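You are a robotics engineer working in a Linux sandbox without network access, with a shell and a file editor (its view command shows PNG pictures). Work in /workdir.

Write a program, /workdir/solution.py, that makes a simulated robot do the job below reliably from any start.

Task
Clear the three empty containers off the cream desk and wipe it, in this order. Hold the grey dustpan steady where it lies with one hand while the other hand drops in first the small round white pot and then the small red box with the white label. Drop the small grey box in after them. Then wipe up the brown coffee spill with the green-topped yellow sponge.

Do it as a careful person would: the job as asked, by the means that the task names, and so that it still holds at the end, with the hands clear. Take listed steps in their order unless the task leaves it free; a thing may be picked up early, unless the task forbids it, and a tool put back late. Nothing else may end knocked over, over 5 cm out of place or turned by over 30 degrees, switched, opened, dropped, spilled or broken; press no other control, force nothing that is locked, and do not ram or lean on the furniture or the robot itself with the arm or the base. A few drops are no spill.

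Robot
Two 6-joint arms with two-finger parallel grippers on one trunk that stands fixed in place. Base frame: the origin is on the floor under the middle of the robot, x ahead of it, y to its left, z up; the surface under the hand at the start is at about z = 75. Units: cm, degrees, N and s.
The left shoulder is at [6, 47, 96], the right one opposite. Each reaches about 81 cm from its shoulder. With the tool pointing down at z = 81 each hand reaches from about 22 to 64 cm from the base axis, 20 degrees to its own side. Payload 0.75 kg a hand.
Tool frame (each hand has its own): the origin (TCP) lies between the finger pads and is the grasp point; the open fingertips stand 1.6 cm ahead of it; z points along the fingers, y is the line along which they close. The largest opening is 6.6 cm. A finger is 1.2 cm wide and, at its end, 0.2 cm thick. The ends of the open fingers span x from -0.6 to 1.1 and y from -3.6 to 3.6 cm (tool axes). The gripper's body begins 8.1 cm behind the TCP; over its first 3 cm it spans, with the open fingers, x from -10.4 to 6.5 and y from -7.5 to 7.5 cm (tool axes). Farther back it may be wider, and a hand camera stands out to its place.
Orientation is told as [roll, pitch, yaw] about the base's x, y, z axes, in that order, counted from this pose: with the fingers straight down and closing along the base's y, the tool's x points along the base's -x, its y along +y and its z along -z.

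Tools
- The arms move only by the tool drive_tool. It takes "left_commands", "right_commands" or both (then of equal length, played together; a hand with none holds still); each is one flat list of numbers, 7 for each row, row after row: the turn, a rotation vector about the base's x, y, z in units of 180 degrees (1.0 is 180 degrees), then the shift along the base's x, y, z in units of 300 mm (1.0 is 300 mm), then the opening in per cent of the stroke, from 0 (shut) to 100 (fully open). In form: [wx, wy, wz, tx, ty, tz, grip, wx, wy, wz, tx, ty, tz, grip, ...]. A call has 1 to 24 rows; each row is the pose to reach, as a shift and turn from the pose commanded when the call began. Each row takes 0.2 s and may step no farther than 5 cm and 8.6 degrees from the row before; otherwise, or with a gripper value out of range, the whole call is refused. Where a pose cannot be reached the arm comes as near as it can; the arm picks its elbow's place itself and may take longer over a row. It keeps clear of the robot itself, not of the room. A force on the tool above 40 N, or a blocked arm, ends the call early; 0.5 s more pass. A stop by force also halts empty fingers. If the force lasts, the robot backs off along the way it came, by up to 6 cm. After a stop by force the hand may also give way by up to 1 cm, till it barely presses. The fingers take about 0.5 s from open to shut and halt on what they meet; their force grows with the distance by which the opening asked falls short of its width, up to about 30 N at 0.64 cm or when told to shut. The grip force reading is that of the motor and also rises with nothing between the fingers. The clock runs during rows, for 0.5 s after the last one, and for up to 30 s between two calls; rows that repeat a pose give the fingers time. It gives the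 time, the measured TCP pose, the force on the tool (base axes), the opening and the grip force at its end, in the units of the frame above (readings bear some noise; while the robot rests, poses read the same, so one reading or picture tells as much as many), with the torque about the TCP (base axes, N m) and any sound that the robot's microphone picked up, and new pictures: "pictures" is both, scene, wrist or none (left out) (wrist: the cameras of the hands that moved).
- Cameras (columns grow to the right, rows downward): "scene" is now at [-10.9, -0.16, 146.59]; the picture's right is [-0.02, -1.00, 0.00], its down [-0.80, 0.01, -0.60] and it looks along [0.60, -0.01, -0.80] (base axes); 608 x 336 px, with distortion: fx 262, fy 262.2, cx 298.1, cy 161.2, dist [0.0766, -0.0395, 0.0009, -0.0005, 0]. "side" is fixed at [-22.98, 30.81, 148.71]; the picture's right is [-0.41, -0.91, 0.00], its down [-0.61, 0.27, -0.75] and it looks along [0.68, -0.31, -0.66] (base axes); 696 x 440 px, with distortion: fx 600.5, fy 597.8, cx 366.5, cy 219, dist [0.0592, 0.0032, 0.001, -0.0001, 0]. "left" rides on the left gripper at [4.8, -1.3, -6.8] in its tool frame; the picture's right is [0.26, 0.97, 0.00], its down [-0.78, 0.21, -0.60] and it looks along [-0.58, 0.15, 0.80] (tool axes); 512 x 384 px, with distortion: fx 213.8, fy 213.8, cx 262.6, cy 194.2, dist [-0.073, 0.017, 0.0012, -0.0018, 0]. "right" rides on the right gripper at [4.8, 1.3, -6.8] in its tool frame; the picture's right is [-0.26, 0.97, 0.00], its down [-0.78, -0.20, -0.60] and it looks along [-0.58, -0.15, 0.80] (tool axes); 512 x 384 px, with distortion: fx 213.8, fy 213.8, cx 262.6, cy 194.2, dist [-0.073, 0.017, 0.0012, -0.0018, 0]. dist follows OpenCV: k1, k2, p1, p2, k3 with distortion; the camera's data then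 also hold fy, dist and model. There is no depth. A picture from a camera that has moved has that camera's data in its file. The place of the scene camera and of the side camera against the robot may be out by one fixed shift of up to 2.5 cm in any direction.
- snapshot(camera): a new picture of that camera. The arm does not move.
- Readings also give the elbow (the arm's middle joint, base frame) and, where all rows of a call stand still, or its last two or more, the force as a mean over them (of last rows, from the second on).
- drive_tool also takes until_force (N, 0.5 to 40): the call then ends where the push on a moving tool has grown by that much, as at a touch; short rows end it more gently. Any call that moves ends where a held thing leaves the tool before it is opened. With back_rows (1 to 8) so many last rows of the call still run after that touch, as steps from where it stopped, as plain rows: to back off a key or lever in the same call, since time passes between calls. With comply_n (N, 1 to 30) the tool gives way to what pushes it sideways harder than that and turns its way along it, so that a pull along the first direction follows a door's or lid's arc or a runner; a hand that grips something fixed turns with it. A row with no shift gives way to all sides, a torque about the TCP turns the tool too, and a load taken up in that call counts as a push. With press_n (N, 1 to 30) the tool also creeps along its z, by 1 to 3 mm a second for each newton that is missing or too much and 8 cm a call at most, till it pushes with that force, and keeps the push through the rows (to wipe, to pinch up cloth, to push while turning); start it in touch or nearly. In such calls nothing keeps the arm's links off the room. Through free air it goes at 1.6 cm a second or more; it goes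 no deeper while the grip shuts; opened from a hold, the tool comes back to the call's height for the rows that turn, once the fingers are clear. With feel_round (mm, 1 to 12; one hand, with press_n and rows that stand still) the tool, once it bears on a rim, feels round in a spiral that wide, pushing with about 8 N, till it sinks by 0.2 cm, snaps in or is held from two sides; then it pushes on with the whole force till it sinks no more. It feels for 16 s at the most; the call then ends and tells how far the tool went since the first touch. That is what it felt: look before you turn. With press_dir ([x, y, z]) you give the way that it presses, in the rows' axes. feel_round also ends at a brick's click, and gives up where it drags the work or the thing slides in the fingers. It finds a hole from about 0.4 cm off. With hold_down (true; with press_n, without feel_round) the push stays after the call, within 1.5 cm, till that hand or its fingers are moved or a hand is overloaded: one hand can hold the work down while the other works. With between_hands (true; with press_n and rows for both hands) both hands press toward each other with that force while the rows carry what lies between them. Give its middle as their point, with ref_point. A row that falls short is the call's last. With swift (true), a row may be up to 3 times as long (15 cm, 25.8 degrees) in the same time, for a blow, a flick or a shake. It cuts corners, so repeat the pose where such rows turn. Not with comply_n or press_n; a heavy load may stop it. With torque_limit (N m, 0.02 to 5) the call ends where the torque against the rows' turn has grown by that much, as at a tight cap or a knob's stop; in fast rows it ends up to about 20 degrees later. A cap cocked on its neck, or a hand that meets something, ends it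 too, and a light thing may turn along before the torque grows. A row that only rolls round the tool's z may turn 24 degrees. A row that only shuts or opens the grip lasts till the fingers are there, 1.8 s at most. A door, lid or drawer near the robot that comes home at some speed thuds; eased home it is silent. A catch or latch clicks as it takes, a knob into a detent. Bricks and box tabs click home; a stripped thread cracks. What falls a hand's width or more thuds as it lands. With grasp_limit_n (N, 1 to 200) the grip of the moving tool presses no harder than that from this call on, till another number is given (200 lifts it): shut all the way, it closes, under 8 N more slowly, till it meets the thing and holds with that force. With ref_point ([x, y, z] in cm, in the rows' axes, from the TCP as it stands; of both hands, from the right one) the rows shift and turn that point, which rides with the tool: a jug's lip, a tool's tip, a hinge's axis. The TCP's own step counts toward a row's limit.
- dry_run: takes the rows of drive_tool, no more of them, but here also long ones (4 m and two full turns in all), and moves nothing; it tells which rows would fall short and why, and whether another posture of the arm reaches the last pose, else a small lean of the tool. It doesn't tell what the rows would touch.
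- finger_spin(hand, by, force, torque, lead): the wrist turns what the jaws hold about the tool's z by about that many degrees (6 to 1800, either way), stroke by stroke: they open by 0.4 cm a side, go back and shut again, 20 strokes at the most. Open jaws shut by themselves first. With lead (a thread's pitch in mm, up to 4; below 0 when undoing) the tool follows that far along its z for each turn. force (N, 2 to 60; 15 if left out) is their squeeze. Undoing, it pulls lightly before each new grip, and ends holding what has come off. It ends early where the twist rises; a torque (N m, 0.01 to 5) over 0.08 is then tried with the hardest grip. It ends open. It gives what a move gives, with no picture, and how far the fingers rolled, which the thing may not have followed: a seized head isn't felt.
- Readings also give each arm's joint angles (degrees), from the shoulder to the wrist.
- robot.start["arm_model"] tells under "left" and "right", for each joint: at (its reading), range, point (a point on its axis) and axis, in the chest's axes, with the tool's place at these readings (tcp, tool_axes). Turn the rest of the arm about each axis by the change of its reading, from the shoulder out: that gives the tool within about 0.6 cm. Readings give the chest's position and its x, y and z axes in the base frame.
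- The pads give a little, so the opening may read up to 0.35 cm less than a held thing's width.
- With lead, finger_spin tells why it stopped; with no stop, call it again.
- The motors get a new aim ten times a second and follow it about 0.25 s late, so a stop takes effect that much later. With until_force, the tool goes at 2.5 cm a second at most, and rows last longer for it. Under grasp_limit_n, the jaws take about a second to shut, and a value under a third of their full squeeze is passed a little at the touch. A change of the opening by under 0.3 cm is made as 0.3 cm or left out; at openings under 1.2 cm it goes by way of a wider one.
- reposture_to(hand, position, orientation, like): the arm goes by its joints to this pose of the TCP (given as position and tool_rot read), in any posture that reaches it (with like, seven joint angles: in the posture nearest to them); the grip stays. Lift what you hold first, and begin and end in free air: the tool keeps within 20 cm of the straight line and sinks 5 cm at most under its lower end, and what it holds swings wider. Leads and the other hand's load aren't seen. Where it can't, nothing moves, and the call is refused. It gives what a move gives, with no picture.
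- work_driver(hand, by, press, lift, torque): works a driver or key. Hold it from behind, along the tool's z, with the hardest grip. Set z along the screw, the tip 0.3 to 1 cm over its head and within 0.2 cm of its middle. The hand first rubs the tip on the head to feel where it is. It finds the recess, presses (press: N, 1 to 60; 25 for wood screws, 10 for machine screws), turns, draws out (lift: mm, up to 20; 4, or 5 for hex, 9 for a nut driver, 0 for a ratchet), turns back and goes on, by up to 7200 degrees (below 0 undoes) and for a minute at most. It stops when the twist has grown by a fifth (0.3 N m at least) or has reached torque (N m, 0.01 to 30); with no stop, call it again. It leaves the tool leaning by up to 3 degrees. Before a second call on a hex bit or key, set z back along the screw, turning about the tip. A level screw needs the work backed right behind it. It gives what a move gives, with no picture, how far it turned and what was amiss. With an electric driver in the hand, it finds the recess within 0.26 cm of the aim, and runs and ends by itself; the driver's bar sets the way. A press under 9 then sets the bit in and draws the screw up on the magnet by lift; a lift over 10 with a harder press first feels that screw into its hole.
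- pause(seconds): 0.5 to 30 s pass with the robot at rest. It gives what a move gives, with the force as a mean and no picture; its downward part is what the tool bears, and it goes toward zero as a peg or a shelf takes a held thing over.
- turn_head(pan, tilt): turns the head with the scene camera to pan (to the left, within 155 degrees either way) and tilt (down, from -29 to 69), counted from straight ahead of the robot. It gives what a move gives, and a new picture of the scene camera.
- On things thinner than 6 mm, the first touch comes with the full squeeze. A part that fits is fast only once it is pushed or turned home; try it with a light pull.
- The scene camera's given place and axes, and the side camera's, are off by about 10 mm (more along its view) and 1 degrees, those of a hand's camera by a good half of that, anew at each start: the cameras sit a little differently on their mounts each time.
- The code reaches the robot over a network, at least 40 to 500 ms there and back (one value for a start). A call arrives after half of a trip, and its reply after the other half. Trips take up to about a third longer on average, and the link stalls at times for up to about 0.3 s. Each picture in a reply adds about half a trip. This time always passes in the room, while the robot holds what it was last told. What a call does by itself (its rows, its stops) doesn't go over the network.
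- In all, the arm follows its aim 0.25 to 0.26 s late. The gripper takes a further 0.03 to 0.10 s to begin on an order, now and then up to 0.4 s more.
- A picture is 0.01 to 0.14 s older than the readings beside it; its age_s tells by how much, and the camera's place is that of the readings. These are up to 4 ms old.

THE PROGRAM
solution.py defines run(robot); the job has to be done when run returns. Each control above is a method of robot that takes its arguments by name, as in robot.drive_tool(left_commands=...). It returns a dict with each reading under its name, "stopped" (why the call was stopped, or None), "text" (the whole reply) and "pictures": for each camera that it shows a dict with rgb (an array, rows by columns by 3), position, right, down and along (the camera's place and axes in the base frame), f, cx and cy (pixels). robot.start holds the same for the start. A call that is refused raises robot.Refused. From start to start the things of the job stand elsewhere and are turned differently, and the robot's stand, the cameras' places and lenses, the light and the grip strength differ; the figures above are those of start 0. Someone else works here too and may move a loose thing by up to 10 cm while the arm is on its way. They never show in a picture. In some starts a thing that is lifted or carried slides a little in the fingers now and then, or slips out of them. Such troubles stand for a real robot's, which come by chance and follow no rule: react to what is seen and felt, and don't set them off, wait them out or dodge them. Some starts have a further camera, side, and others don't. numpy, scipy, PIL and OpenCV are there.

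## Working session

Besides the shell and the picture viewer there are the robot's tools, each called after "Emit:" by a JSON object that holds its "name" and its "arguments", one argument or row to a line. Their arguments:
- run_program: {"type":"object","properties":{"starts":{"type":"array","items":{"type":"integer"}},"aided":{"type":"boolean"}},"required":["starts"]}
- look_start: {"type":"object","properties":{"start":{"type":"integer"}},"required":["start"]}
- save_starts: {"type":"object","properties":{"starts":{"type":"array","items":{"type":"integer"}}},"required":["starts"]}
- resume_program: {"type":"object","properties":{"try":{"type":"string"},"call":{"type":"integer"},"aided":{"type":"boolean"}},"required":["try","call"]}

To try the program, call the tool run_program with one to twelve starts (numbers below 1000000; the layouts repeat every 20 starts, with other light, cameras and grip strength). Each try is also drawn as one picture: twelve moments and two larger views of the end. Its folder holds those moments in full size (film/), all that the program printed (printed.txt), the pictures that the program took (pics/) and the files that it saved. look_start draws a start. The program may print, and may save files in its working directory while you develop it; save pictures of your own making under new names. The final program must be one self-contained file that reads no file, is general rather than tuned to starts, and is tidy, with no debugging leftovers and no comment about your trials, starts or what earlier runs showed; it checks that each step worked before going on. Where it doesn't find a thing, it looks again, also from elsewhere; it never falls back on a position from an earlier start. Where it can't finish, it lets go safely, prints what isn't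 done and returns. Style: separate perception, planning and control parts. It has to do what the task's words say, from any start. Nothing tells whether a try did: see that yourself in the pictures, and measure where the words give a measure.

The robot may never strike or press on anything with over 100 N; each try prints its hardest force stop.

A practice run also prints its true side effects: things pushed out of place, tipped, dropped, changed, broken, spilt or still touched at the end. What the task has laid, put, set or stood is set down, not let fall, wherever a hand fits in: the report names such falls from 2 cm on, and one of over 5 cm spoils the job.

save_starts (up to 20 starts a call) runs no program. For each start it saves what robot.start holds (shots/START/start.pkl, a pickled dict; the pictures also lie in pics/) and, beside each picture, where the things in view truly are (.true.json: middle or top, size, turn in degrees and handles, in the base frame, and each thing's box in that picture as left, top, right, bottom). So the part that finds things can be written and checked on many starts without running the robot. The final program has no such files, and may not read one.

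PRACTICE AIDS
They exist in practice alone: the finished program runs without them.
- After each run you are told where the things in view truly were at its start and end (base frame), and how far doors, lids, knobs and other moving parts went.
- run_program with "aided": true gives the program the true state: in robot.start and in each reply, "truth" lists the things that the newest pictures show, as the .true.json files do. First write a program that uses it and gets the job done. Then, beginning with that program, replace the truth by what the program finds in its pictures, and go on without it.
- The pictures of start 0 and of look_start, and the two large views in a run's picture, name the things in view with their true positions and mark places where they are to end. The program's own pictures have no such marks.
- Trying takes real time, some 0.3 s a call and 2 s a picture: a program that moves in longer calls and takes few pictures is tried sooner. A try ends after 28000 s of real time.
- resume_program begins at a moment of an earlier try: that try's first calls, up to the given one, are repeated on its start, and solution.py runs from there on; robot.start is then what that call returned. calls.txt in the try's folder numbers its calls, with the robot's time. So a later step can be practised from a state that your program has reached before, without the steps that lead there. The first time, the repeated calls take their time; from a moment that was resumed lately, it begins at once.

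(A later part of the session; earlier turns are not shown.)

View /workdir/view/bad.png

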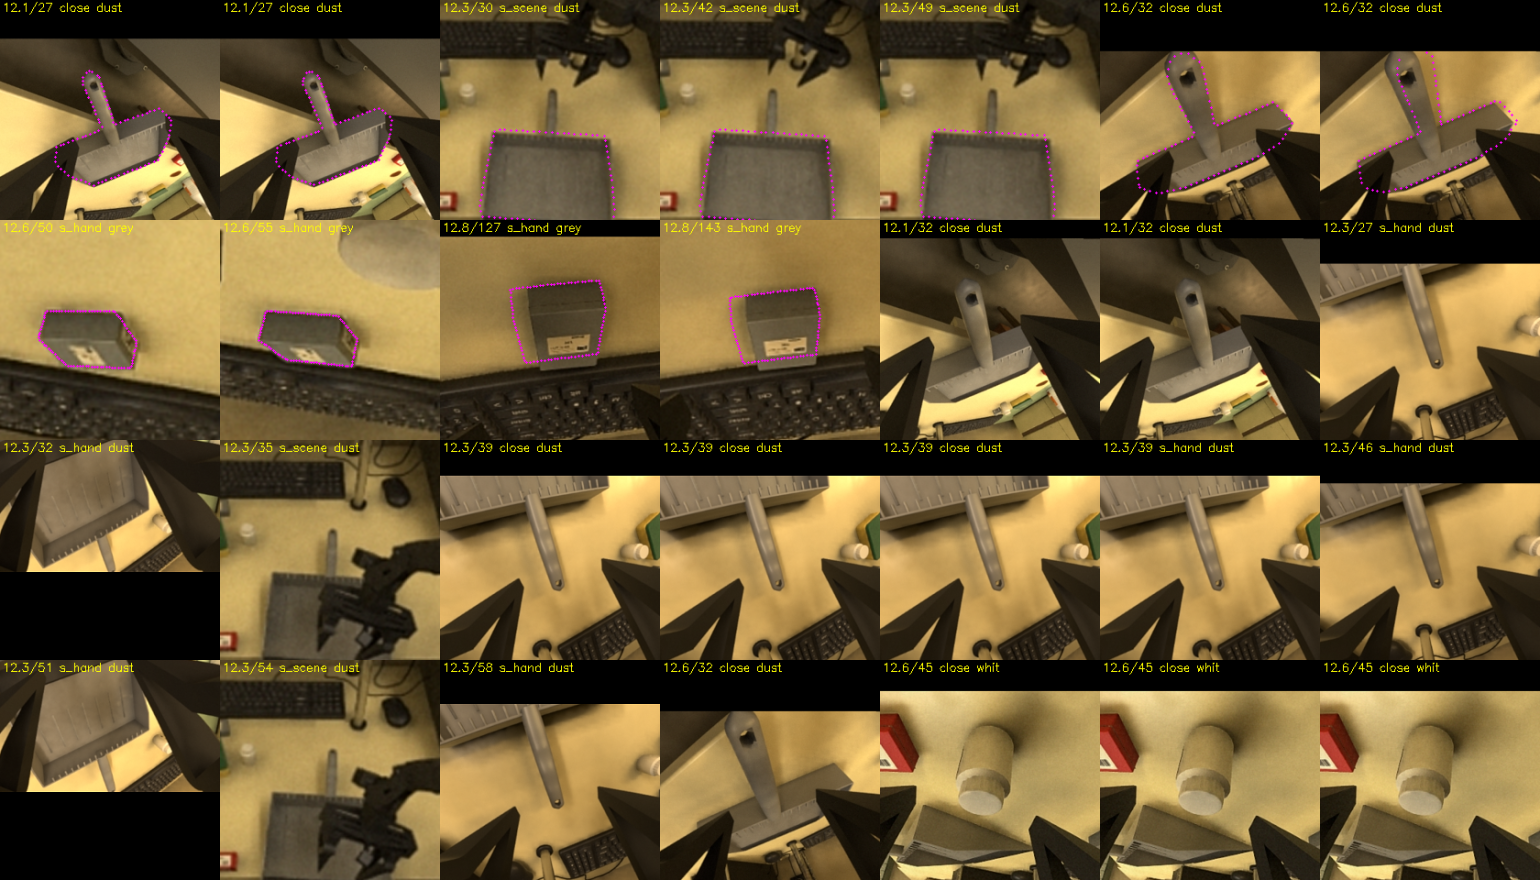

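```bash
cd /workdir && ls && wc -l src/*.py && cat src/0_head.py && cat src/1_percept.py
```

```text
__pycache__
build.sh
data
dev
pics
runs
shots
solution.py
src
start0
summ.py
view
  124 src/0_head.py
  551 src/1_percept.py
  128 src/2_calib.py
  157 src/3_world.py
  524 src/4_plan.py
  158 src/5_control.py
  375 src/6_job.py
 2017 total
"""Clear three containers into a dustpan that the other hand holds, then wipe up a spill.

Parts: geometry, perception, planning, control, and the job itself.
Units are cm and degrees, in the robot's base frame unless a name says otherwise.
"""
import copy
import itertools
from dataclasses import dataclass, field, replace

import cv2
import numpy as np
from scipy.ndimage import map_coordinates
from scipy.optimize import least_squares
from scipy.spatial.distance import cdist
from scipy.spatial.transform import Rotation

# ======================================================================================
# Geometry
# ======================================================================================

DESK_Z = 75.0
UP = np.array([0.0, 0.0, 1.0])
FINGERS_DOWN = np.diag([-1.0, 1.0, -1.0])
FULL_OPENING = 6.6
TIP_AHEAD = 1.6                         # fingertips ahead of the TCP


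def turn(axis, degrees):
    """Rotation matrix (or a stack of them) about the x, y or z axis."""
    return Rotation.from_euler(axis, degrees, degrees=True).as_matrix()


def turn_by(vector):
    """Rotation matrix of a rotation vector in radians."""
    return cv2.Rodrigues(np.asarray(vector, float))[0]


def turn_between(start, end):
    """Rotation vector in radians that takes one orientation to another."""
    return Rotation.from_matrix(end @ start.T).as_rotvec()


def rotated(R, vectors):
    return (R @ np.asarray(vectors)[..., None])[..., 0]


def columns(*values):
    """Numbers, or arrays of them, as the parts of vectors."""
    return np.stack(np.broadcast_arrays(*values), axis=-1).astype(float)


def wrap(degrees, period=360.0):
    return (degrees + period / 2) % period - period / 2


def unit(vector):
    return vector / (np.linalg.norm(vector, axis=-1, keepdims=True) + 1e-9)


def heading(vector):
    return np.degrees(np.arctan2(vector[..., 1], vector[..., 0]))


def tool_axes(yaw, tilt=0.0, lean=0.0):
    """Fingers down, tipped towards the heading `yaw` by `tilt` and to its left by `lean`."""
    return turn("ZYX", columns(yaw, -tilt, lean)) @ FINGERS_DOWN


@dataclass(frozen=True)
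class Pose:
    """A frame, or a stack of frames: the origin, and the axes as the columns of a matrix."""
    p: np.ndarray
    R: np.ndarray

    @staticmethod
    def flat(x, y, yaw, z=DESK_Z):
        return Pose(np.array([x, y, z], float), turn_by([0.0, 0.0, np.radians(yaw)]))

    @staticmethod
    def small(vector):
        """A correction: a shift (3 numbers) and a rotation vector (3 numbers)."""
        return Pose(np.asarray(vector[:3], float), turn_by(vector[3:]))

    @staticmethod
    def stack(poses):
        """Poses, or equally long stacks of them, side by side along a new last axis."""
        return Pose(np.stack([pose.p for pose in poses], axis=-2), np.stack([pose.R for pose in poses], axis=-3))

    def __getitem__(self, index):
        return Pose(self.p[index], self.R[index])

    def __len__(self):
        return len(self.p)

    def __matmul__(self, other):
        return Pose(self.p + rotated(self.R, other.p), self.R @ other.R)

    def inverse(self):
        back = np.swapaxes(self.R, -1, -2)
        return Pose(-rotated(back, self.p), back)

    def outward(self, points):
        """Points of this frame in the base frame; a stack gives all of them for each frame."""
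        origin = self.p if self.p.ndim == 1 else self.p[..., None, :]
        return np.asarray(points) @ np.swapaxes(self.R, -1, -2) + origin

    def inward(self, points):
        """Points of the base frame in this frame."""
        return (np.asarray(points) - self.p) @ self.R

    def shifted(self, shift):
        return Pose(self.p + shift, self.R)

    def towards(self, other, share):
        """The pose that lies this share of the way to another."""
        return Pose(self.p + share * (other.p - self.p), turn_by(share * turn_between(self.R, other.R)) @ self.R)

    def angle_to(self, other):
        return np.degrees(np.linalg.norm(turn_between(self.R, other.R)))

    @property
    def yaw(self):
        return heading(self.R[..., 0])

# ======================================================================================
# Perception
# ======================================================================================

def ramp(value, low, high):
    """0 at `low`, 1 at `high`, and level beyond them."""
    return np.clip((value - low) / (high - low), 0.0, 1.0)


def sample(image, pixels):
    return map_coordinates(image, [pixels[..., 1], pixels[..., 0]], order=1, mode="nearest")


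class View:
    """A picture, its camera, and its colours measured against the cream desk top."""

    def __init__(self, picture, source="scene", tool=None):
        self.source, self.tool = source, tool
        axes = np.array([picture["right"], picture["down"], picture["along"]], float).T
        self.told = Pose(np.array(picture["position"], float), Rotation.from_matrix(axes).as_matrix())
        self.camera = self.told
        self.focal = np.array([picture["f"], picture.get("fy", picture["f"])])
        self.centre = np.array([picture["cx"], picture["cy"]])
        self.lens = np.array(picture.get("dist", np.zeros(5)), float)
        rgb = cv2.GaussianBlur(picture["rgb"].astype(np.float32), (0, 0), 0.7)
        self.size = np.array(rgb.shape[1::-1])
        desk = self._desk_colour(rgb)
        self.relative = rgb / desk
        self.brightness = self.relative.mean(axis=2)
        logs = np.log((rgb + 6) / (desk + 6))
        self.light = logs[..., :2].mean(axis=2)
        self.redness = logs[..., 0] - logs[..., 1]
        self.blueness = logs[..., 2] - logs[..., 1]
        self.hidden = np.zeros(self.light.shape, np.float32)

    @staticmethod
    def _desk_colour(rgb):
        pixels = rgb[::3, ::3].reshape(-1, 3)
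        red, green, blue = np.log(pixels + 4).T
        bright = pixels[:, 1] > 0.65 * np.percentile(pixels[:, 1], 97)
        cream = bright & (red - green > -0.02) & (blue - green < -0.3)
        return np.median(pixels[cream if cream.sum() > 50 else bright], axis=0)

    def project(self, points, camera=None):
        local = (camera or self.camera).inward(points)
        depth = np.maximum(local[..., 2], 0.5)
        x, y = local[..., 0] / depth, local[..., 1] / depth
        k1, k2, p1, p2, k3 = self.lens
        r2 = np.minimum(x * x + y * y, 2.2)
        radial = 1 + r2 * (k1 + r2 * (k2 + r2 * k3))
        bent = np.stack([x * radial + 2 * p1 * x * y + p2 * (r2 + 2 * x * x),
                         y * radial + 2 * p2 * x * y + p1 * (r2 + 2 * y * y)], axis=-1)
        return bent * self.focal + self.centre

    def on_plane(self, pixels, z):
        """Where the rays through these pixels meet the level plane at height z."""
        ideal = (np.asarray(pixels, float).reshape(-1, 1, 2) - self.centre) / self.focal
        flat = cv2.undistortPoints(ideal, np.eye(3), self.lens)[:, 0]
        rays = np.c_[flat, np.ones(len(flat))] @ self.camera.R.T
        return self.camera.p + rays * ((z - self.camera.p[2]) / np.minimum(rays[:, 2:], -0.05))

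    def scale_at(self, point):
        """Pixels per cm at a point."""
        return self.focal[0] / max(self.camera.inward(point)[2], 3.0)

    def frames(self, pixels, border=2):
        return ((pixels >= border) & (pixels < self.size - 1 - border)).all(axis=-1)

    def shows(self, pixels, border=2):
        return self.frames(pixels, border) & (sample(self.hidden, pixels) < 0.3)

    def hide_pixels(self, pixels, margin=1):
        """Leave the convex hull of these pixels out of all later searches."""
        hull = cv2.convexHull(np.clip(pixels, -2000, 2000).round().astype(np.int32))
        cv2.fillConvexPoly(self.hidden, hull, 1.0)
        cv2.polylines(self.hidden, [hull], True, 1.0, max(1, 2 * int(margin)))

    def hide(self, points, margin=1):
        if self.camera.inward(points)[:, 2].max() > 3:
            self.hide_pixels(self.project(points), margin)

    def show_only(self, points):
        """Leave out all but the convex hull of these points."""
        before, self.hidden = self.hidden, np.zeros_like(self.hidden)
        self.hide(points, 0)
        self.hidden = np.maximum(before, 1 - self.hidden)

    def hide_spheres(self, centres, radii):
        ahead = self.camera.inward(centres)[:, 2] > radii + 1
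        for centre, radius in zip(centres[ahead], radii[ahead]):
            self.hide(centre + radius * np.vstack([np.eye(3), -np.eye(3), 0.6 * block(2, 2, 1, -1)]))

    def copy(self):
        """The same view, with a mask of its own."""
        twin = copy.copy(self)
        twin.hidden = self.hidden.copy()
        return twin


class TopView:
    """A view redrawn as seen from above on a level plane; rows run along x, columns along y."""

    def __init__(self, view, low, high, z, cell):
        self.low, self.cell = np.asarray(low, float), cell
        xs, ys = np.meshgrid(*(np.arange(a, b, cell) for a, b in zip(low, high)), indexing="ij")
        self.points = np.stack([xs, ys, np.full_like(xs, z)], axis=-1)
        self.pixels = view.project(self.points).astype(np.float32)
        self.seen = view.shows(self.pixels) & (view.camera.inward(self.points)[..., 2] > 2)

    def of(self, image):
        return cv2.remap(np.asarray(image, np.float32), self.pixels, None, cv2.INTER_LINEAR) * self.seen

    def blur(self, image, cm):
        return cv2.GaussianBlur(np.asarray(image, np.float32), (0, 0), cm / self.cell)

    def peaks(self, image, count, least):
        tops = (image >= cv2.dilate(image, np.ones((7, 7), np.uint8))) & (image > least)
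        return np.argwhere(tops)[np.argsort(-image[tops])[:count]]


# ---- What the things look like ---------------------------------------------------------

def like_desk(light, red, blue):
    return ramp(light, -0.95, -0.7) * ramp(abs(red - 0.02), 0.24, 0.16) * ramp(abs(blue), 0.35, 0.2)


def like_red(light, red, blue):
    return ramp(red, 0.2, 0.55) * ramp(blue, -0.45, -0.2)


def like_green(light, red, blue):
    return ramp(red, -0.15, -0.35) * ramp(light, -0.6, -0.9)


def like_grey(light, red, blue):
    return (ramp(blue, 0.03, 0.13) * ramp(light, -0.3, -0.5) * ramp(light, -1.6, -1.3)
            * ramp(abs(red), 0.3, 0.2))


def like_white(light, red, blue):
    return ramp(blue, 0.03, 0.13) * ramp(light, -0.8, -0.55) * ramp(abs(red), 0.28, 0.18)


def like_coffee(light, red, blue):
    return ramp(blue, -0.2, -0.5) * ramp(red, 0.1, 0.3)


def block(length, width, top, bottom=0.0, rounding=0.0):
    """Corners of an upright block, its vertical edges rounded if asked."""
    corners = []
    for quarter, (sx, sy) in enumerate([(1, 1), (-1, 1), (-1, -1), (1, -1)]):
        for angle in np.radians(90 * quarter + (np.linspace(0, 90, 4) if rounding else np.zeros(1))):
            x = sx * (length / 2 - rounding) + rounding * np.cos(angle)
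            y = sy * (width / 2 - rounding) + rounding * np.sin(angle)
            corners += [[x, y, bottom], [x, y, top]]
    return np.array(corners)


def rings(*profile):
    """Points on circles round the z axis, each given as (radius, height)."""
    angles = np.linspace(0, 2 * np.pi, 20, endpoint=False)
    return np.vstack([np.c_[r * np.cos(angles), r * np.sin(angles), np.full(20, z)] for r, z in profile])


def both_sides(*points):
    return np.array([[x, side * y, z] for x, y, z in points for side in (1, -1)], float)


@dataclass(frozen=True, eq=False)
class Shape:
    """One way a thing can rest on a level surface, in a frame with its origin on that surface."""
    size: tuple                         # length, width, height
    parts: tuple                        # convex pieces whose outline is fitted
    likeness: object                    # colour measures -> 0..1
    contrast: tuple                     # weights of red, green, blue that fall across the outline
    period: float = 180.0               # turn after which it looks the same; 0 if round
    colour_fill: float = 0.8            # share of the outline's inside that has that colour
    label: np.ndarray = None            # corners of a pale label on its top

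    @property
    def body(self):
        """Convex pieces that hold the whole thing."""
        length, width, height = self.size
        if len(self.parts) > 1:
            return self.parts
        return (block(*self.size) if self.period else rings((width / 2, 0), (width / 2, height)),)


def box_shapes(size, likeness, contrast, fill, label=None):
    """A box lying flat, then upside down, then standing on each of its edges."""
    a, b, c = size
    return tuple(Shape(s, (block(*s),), likeness, contrast, colour_fill=fill, label=mark)
                 for s, mark in (((a, b, c), label), ((a, b, c), None), ((a, c, b), None), ((b, c, a), None)))


POT_OUTLINE = rings((1.6, 0.1), (1.66, 0.4), (1.66, 3.65), (1.33, 5.0))
POT_LID = rings((1.5, 3.9), (1.33, 5.0))
GREY_LABEL = block(1.6, 2.6, 2.0, 2.0)
POT_ON_SIDE = (POT_OUTLINE - [0, 0, 2.5])[:, ::-1] + [0, 0, 1.7]
BOTTLE_OUTLINE = rings((3.75, 0.3), (3.75, 10.5), (1.6, 17.5))
WHITE_EDGE, GREY_EDGE = (-0.4, -0.4, 1.0), (-0.5, -0.5, 0.6)

PAN_BACK, PAN_LIP, PAN_FLOOR_END, PAN_HALF_WIDTH = -4.3, 17.15, 12.9, 12.25
PAN_WALL_HEIGHT, PAN_WALL_KINK, PAN_FLOOR = 4.7, 1.0, 0.3
PAN_BODY = both_sides((PAN_BACK, PAN_HALF_WIDTH, 0), (PAN_BACK, PAN_HALF_WIDTH, PAN_WALL_HEIGHT),
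                      (PAN_WALL_KINK, PAN_HALF_WIDTH, PAN_WALL_HEIGHT), (PAN_LIP, PAN_HALF_WIDTH, 0.1))
PAN_HANDLE = both_sides((-4.3, 1.1, 4.0), (-4.3, 0.6, 4.9), (-4.3, 0.6, 3.1), (-16.3, 1.05, 5.45),
                        (-16.3, 0.6, 6.3), (-16.3, 0.6, 4.6), (-17.15, 0.4, 5.5))


def handle_height(x):
    """Height of the middle of the dustpan's handle at this place along it."""
    return 4.0 - 0.12 * (x - PAN_BACK)


POT, RED_BOX, GREY_BOX = "white pot", "red box", "grey box"
SPONGE, PAN, BOTTLE = "sponge", "dustpan", "spray bottle"
CONTAINERS = (POT, RED_BOX, GREY_BOX)
SHAPES = {
    POT: (Shape((3.4, 3.4, 5.0), (POT_OUTLINE,), like_white, WHITE_EDGE, 0.0, 0.6),
          Shape((5.0, 3.4, 3.4), (POT_ON_SIDE,), like_white, WHITE_EDGE, 360.0, 0.6)),
    RED_BOX: box_shapes((7.0, 3.5, 1.8), like_red, (1.0, -1.0, -0.2), 0.5),
    GREY_BOX: box_shapes((5.0, 4.0, 2.0), like_grey, GREY_EDGE, 0.7, GREY_LABEL),
    SPONGE: (Shape((9.4, 6.4, 3.2), (block(9.4, 6.4, 3.2, 2.5, 0.8),), like_green, (-1.0, 0.3, 0.0)),),
    BOTTLE: (Shape((7.5, 7.5, 11.0), (BOTTLE_OUTLINE,), like_white, WHITE_EDGE, 0.0, 0.6),),
    PAN: (Shape((34.3, 24.5, 6.4), (PAN_BODY, PAN_HANDLE), like_grey, GREY_EDGE, 360.0),),
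}


@dataclass
class Sighting:
    """A thing found in one view, with the edge points that place it."""
    name: str
    shape: Shape
    pose: Pose
    view: View
    score: float = 0.0
    coverage: float = 0.0
< truncated lines 384-428 >
... -1]
            keep &= ((flat(points)[:, None] - border) * unit(outward)).sum(axis=2).max(axis=1) > 0.004
        rows.append(np.stack([points, unit(side[index]), 0 * points + hull.mean(axis=0)], axis=1)[keep])
    return np.vstack(rows)


def outline(view, parts, pose, count=90):
    """The outline of convex parts in a view, its points spread evenly over the picture."""
    points, directions, middles = np.moveaxis(rims(parts, pose.inward(view.camera.p), 4 * count), 1, 0)
    pixels = view.project(pose.outward(points))
    steps = view.project(pose.outward(points + 0.01 * directions)) - pixels
    framed = view.frames(pixels) & (view.camera.inward(pose.outward(points))[:, 2] > 2)
    run = np.cumsum(np.linalg.norm(steps, axis=1) * framed)
    chosen = np.unique(np.searchsorted(run, (np.arange(count) + 0.5) / count * run[-1]))
    return Outline(points[chosen], pixels[chosen], unit(steps[chosen, ::-1] * [1, -1]), middles[chosen], framed.mean())


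def label_outline(view, shape, pose):
    """The outline of a shape's label, with its normals pointing in; None if there is none to be made out."""
    if shape.label is None or view.scale_at(pose.p) < 6:
        return None
    label = outline(view, (shape.label,), pose, 36)
    return replace(label, normals=-label.normals)


def edge_offsets(image, pixels, normals, reach):
    """For each pixel: how far along its normal the image falls most steeply, and how steeply."""
    offsets = np.linspace(-reach - 1, reach + 1, int(4 * reach) + 5)
    profile = sample(image, pixels[:, None] + offsets[:, None] * normals[:, None])
    fall = -np.gradient(profile, offsets, axis=1)
    best = (fall * np.exp(-0.5 * (offsets / reach) ** 2))[:, 1:-1].argmax(axis=1) + 1
    rows = np.arange(len(pixels))
    before, peak, after = (fall[rows, best + k] for k in (-1, 0, 1))
    nudge = np.clip(0.5 * (before - after) / np.minimum(before - 2 * peak + after, -1e-6), -1, 1)
    return offsets[best] + nudge * (offsets[1] - offsets[0]), np.maximum(peak, 0.0)


def moved(pose, change):
    """A resting pose after a shift (3 numbers) and a turn about the vertical (radians)."""
    return Pose(pose.p + change[:3], turn_by([0.0, 0.0, change[3]]) @ pose.R)


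def find_edges(view, image, line, reach):
    """Offsets and steepness of the edges along an outline. Against a dark background it is brightness that falls."""
    behind = sample(view.light, line.pixels + (reach + 1) * line.normals)
    dark = behind < np.minimum(-1.1, sample(view.light, line.pixels - reach * line.normals) - 0.2)
    return np.where(dark, *(edge_offsets(i, line.pixels, line.normals, reach) for i in (view.brightness, image)))


def fit_outline(view, shape, pose, reaches, height_doubt=0.01):
    """Pull a shape's outline onto the picture's edges, searching less far (cm) in each round."""
    image = view.relative @ np.array(shape.contrast, np.float32)
    level, edges = pose.p[2], ()
    for reach_cm in reaches:
        reach = max(reach_cm * view.scale_at(pose.p), 1.5)
        lines = list(filter(None, [outline(view, shape.parts, pose), label_outline(view, shape, pose)]))
        points, pixels, normals = (np.vstack(rows) for rows in zip(*((k.points, k.pixels, k.normals) for k in lines)))
        offsets, steepness = np.hstack([find_edges(view, image, line, reach) for line in lines])
        found = pixels + offsets[:, None] * normals
        usable = view.shows(pixels) & view.shows(found + 2 * normals) & view.shows(found - 2 * normals)
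        if usable.sum() < 12:
            return pose, ()
        weights = usable * ramp(steepness / (np.percentile(steepness[usable], 70) + 1e-6), 0.1, 0.6)
        slopes = np.stack([((view.project(moved(pose, 0.01 * e).outward(points)) - pixels) * normals).sum(1)
                           for e in np.eye(4)], axis=1) / 0.01
        prior = np.diag([0.1, 0.1, (4 / height_doubt) ** 2, 1.0 if shape.period else 1e9])
        change = np.zeros(4)
        for _ in range(4):
            trust = weights / (1 + ((offsets - slopes @ change) / max(0.4 * reach, 0.8)) ** 2)
            normal = slopes.T @ (slopes * trust[:, None]) + prior
            change = np.linalg.solve(normal, slopes.T @ (trust * offsets) + prior[2] * (level - pose.p[2]))
        pose = moved(pose, np.clip(change, [-2, -2, -1, -0.3], [2, 2, 1, 0.3]))
        edges = (points, normals, found, trust)
    return pose, edges


def judge(view, shape, pose):
    """How well the colours bear a pose out (0..1), and the share of its outline that is in view."""
    line, label = outline(view, shape.parts, pose), label_outline(view, shape, pose)
    gap = max(0.25 * view.scale_at(pose.p), 2.0)
    visible = view.shows(line.pixels + gap * line.normals) & view.shows(line.pixels - gap * line.normals)
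    if visible.sum() < 12:
        return 0.0, 0.0
    pixels, normals = line.pixels[visible], line.normals[visible]

    def measures(spots):
        return [sample(image, spots) for image in (view.light, view.redness, view.blueness)]

    around = measures(pixels + (gap + 2) * 1.5 * normals)
    desk = like_desk(*around) > 0.5
    tint = np.median(around[2][desk]) if desk.sum() > 8 else 0.0

    def likeness(spots):
        light, red, blue = measures(spots)
        return shape.likeness(light, red, blue - tint)

    def contrast(spots, steps):
        return np.clip(likeness(spots - steps) - likeness(spots + steps), 0, 1).mean()

    inner = view.project(pose.outward(np.vstack([(line.middles + share * (line.points - line.middles))[visible]
                                                 for share in (0.3, 0.55, 0.8)])))
    shown = view.shows(inner)
    fill = min(1.0, likeness(inner)[shown].sum() / max(shown.sum(), 10) / shape.colour_fill)
    marked = 1.0 if label is None else 0.75 + 0.35 * contrast(label.pixels, 0.7 * gap * label.normals)
    return float(np.sqrt(fill * contrast(pixels, gap * normals)) * marked), float(visible.mean() * line.share)


def sight(view, name, shape, pose, reaches, height_doubt=0.01):
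    pose, edges = fit_outline(view, shape, pose, reaches, height_doubt)
    score, coverage = judge(view, shape, pose) if edges else (0.0, 0.0)
    return Sighting(name, shape, pose, view, score, coverage, edges)


def likeness_from_above(view, top, likeness):
    """A colour's map from above, with the desk's own slow change of tint taken out."""
    light, red, blue = (top.of(image) for image in (view.light, view.redness, view.blueness))
    desk = like_desk(light, red, blue) * top.seen
    tint = top.blur(blue * desk, 4.0) / (top.blur(desk, 4.0) + 0.02)
    return likeness(light, red, blue - tint) * top.seen


def footprint_guesses(view, shape, low, high, level, count=5):
    """Poses where the shape's colour, seen from above, best fills its footprint and no more."""
    length, width, height = shape.size
    top = TopView(view, np.subtract(low, 7), np.add(high, 7), level + 0.75 * height, 0.3)
    colour = likeness_from_above(view, top, shape.likeness).astype(np.float32)
    grid = np.stack(np.meshgrid(*[np.arange(-22, 23) * top.cell] * 2, indexing="ij"), axis=-1)
    yaws = np.arange(0, 180, 15) if shape.period else np.zeros(1)
    matches = []
    for yaw in yaws:
        x, y = np.moveaxis(grid @ turn("z", yaw)[:2, :2], -1, 0)
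        beyond = np.maximum(abs(x) - length / 2, abs(y) - width / 2) if shape.period else np.hypot(x, y) - width / 2
        inside, around = beyond < 0, (beyond > 0.3) & (beyond < 1.5)
        kernel = inside / inside.sum() / shape.colour_fill - 0.9 * around / around.sum()
        matches.append(cv2.filter2D(colour, -1, kernel.astype(np.float32)))
    spots = top.points[..., :2]
    best = np.max(matches, axis=0) * ((spots > np.subtract(low, 1)) & (spots < np.add(high, 1))).all(axis=-1)
    for row, column in top.peaks(best, count, 0.15):
        yaw = yaws[np.argmax([m[row, column] for m in matches])]
        for extra in (0, 90, 180, 270)[:max(1, int(shape.period) // 90)]:
            yield Pose.flat(*top.points[row, column, :2], yaw + extra, level)


def find_small(view, name, shapes, low, high, level=DESK_Z, height_doubt=0.01, hint=None):
    """The best sighting of a small thing within a rectangle of the desk, or None. A hint is a likely pose."""
    sightings = []
    for shape in shapes:
        guesses = [fit_outline(view, shape, guess, (1.0, 0.8, 0.6))[0]
                   for guess in footprint_guesses(view, shape, low, high, level)]
        if hint is not None:
            guesses += [hint, fit_outline(view, shape, hint, (1.0, 0.7))[0]]
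        for guess in guesses:
            found = sight(view, name, shape, guess, (0.5, 0.4, 0.25, 0.15), height_doubt)
            found.score *= (1.0 if shape is shapes[0] else 0.93) * ramp(found.coverage, 0.2, 0.7)
            if (found.pose.p[:2] > low).all() and (found.pose.p[:2] < high).all():
                sightings.append(found)
    return best_of(sightings)


def best_of(sightings):
    return max((found for found in sightings if found.score > 0.45), key=lambda found: found.score, default=None)


def find_in_pan(view, name, pan, low, high):
    """A container on the dustpan's grey floor, or None. The pot shows by its lid, the grey box by its label."""
    view = view.copy()
    view.show_only(pan.outward(PAN_BODY))
    spots = columns(*np.meshgrid(np.arange(0, PAN_FLOOR_END), np.arange(-10, 11)), PAN_FLOOR).reshape(-1, 3)
    pixels = view.project(pan.outward(spots))
    if view.shows(pixels).sum() < 30:
        return None
    floor = np.median(sample(view.light, pixels[view.shows(pixels)]))

    def like_bright(light, red, blue):
        return ramp(light - floor, 0.25, 0.55) * ramp(abs(red), 0.3, 0.2)

    def bright(shape, **changes):
        return replace(shape, likeness=like_bright, contrast=(1.0, 1.0, 1.0), colour_fill=0.6, **changes)

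    shapes = SHAPES[name]
    if name == POT:
        marks = (bright(shapes[0], parts=(POT_LID,)), bright(shapes[1]))
    elif name == GREY_BOX:
        marks = (bright(shapes[0], parts=(GREY_LABEL,), label=None, size=np.ptp(GREY_LABEL, axis=0) + [0, 0, 2.4]),)
    else:
        marks = shapes
    found = find_small(view, name, marks, low, high, pan.p[2] + PAN_FLOOR)
    return found and replace(found, shape=shapes[marks.index(found.shape)])


def find_pan(view, low, high, height_doubt=0.01, hint=None):
    """The dustpan: a grey floor with a dark lip on one side and a handle on the other."""
    cell, half = 0.6, 40
    top = TopView(view, np.subtract(low, half * cell), np.add(high, half * cell), DESK_Z + 2, cell)
    light, red, blue = (top.of(image) for image in (view.light, view.redness, view.blueness))
    maps = [m * top.seen for m in (like_grey(light, red, blue) * ramp(light, -1.35, -1.1),
                                   ramp(light, -1.0, -1.3), like_desk(light, red, blue))]
    grid = np.stack(np.meshgrid(*[np.arange(-half, half + 1) * cell] * 2, indexing="ij"), axis=-1)
    guesses = []
    for yaw in range(0, 360, 8):
        x, y = np.moveaxis(grid @ turn("z", yaw)[:2, :2], -1, 0)
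        wide = abs(y) < PAN_HALF_WIDTH
        floor = wide & (x > PAN_BACK) & (x < PAN_FLOOR_END)
        lip = wide & (x > PAN_FLOOR_END) & (x < PAN_LIP)
        handle = (abs(y) < 1.5) & (x < PAN_BACK) & (x > -PAN_LIP)
        rim = (abs(y) < PAN_HALF_WIDTH + 4) & (x > PAN_BACK - 4) & (x < PAN_LIP + 4) & ~(floor | lip | handle)
        kernels = (floor / floor.sum() + 0.2 * handle / handle.sum() - 0.5 * rim / rim.sum(),
                   0.5 * lip / lip.sum(), 0.5 * rim / rim.sum() - floor / floor.sum())
        match = sum(cv2.matchTemplate(m.astype(np.float32), k.astype(np.float32), cv2.TM_CCORR)
                    for m, k in zip(maps, kernels))
        row, column = np.unravel_index(match.argmax(), match.shape)
        guesses.append((match.max(), *top.points[row + half, column + half, :2], yaw))
    peaks = [guess for before, guess, after in zip(np.roll(guesses, 1, 0), guesses, np.roll(guesses, -1, 0))
             if guess[0] >= max(before[0], after[0])]
    poses = [Pose.flat(*peak[1:]) for peak in sorted(peaks)[-4:]] + ([] if hint is None else [hint])
    sightings = [sight(view, PAN, SHAPES[PAN][0], pose, (2.5, 2.0, 1.2, 0.8, 0.5, 0.3), height_doubt) for pose in poses]
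    return best_of(found for found in sightings if found.coverage > 0.4
                   and (found.pose.p[:2] > low).all() and (found.pose.p[:2] < high).all())


def find_bottle(view, low, high):
    """The tall white bottle: where its upright silhouette holds the most white and has least round it."""
    spots = TopView(view, low, high, DESK_Z, 0.5).points.reshape(-1, 1, 3)
    across = unit(np.cross(UP, spots.mean(axis=(0, 1)) - view.camera.p))
    profile = ((3.75, 1.0), (3.75, 4.0), (3.75, 7.0), (3.75, 10.0), (2.8, 13.5), (1.7, 17.0))
    inside = [share * r * across + z * UP for r, z in profile for share in (-0.75, -0.25, 0.25, 0.75)]
    around = [sign * (r + 1.3) * across + z * UP for r, z in profile for sign in (-1, 1)]
    front = turn("z", np.arange(35, 146, 10)) @ across
    inside += list(3.75 * front + 1.2 * UP)
    around += list(4.7 * front)
    white = ramp(view.blueness, 0.05, 0.15) * ramp(view.light, -1.1, -0.8) * (1 - view.hidden)
    match = (sample(white, view.project(spots + inside)).mean(axis=1)
             - sample(white, view.project(spots + around)).mean(axis=1))
    if match.max() < 0.25:
        return None
    return sight(view, BOTTLE, SHAPES[BOTTLE][0], Pose.flat(*spots[match.argmax(), 0, :2], 0), (0.8, 0.5, 0.3))


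def find_desk_corner(view):
    """The desk's near left corner: a green table joins it on the left, the floor lies before it."""
    top = TopView(view, (8, -30), (72, 60), DESK_Z, 0.25)
    light, red, blue = (top.of(image) for image in (view.light, view.redness, view.blueness))
    cream = like_desk(light, red, blue) * top.seen
    green = ramp(red, -0.1, -0.2) * ramp(light, -1.1, -0.8) * top.seen
    cream = cream * (1 - green)
    step = np.repeat([1.0, -1.0], 8)
    column = np.correlate((cream - green).sum(axis=0), step, "same")[8:-8].argmax() + 8
    if green[:, column:column + 16].mean() < 0.1:
        return None
    row = np.correlate(cream[:, max(column - 80, 0):column].mean(axis=1), -step, "same")[8:-8].argmax() + 8
    return top.points[row, column, :2] - top.cell / 2


def coffee_from_above(view, low, high):
    top = TopView(view, low, high, DESK_Z, 0.25)
    return top, top.of(like_coffee(view.light, view.redness, view.blueness))


def find_spill(view, low, high, least_area=5.0):
    """Points of the largest coffee-coloured patch within a rectangle of the desk, or None."""
    top, coffee = coffee_from_above(view, low, high)
    patches = cv2.morphologyEx((coffee > 0.4).astype(np.uint8), cv2.MORPH_OPEN, np.ones((5, 5), np.uint8))
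    count, labels = cv2.connectedComponents(patches)
    if count < 2:
        return None
    points = top.points[labels == np.bincount(labels.ravel())[1:].argmax() + 1]
    return points if len(points) * top.cell ** 2 > least_area else None
```

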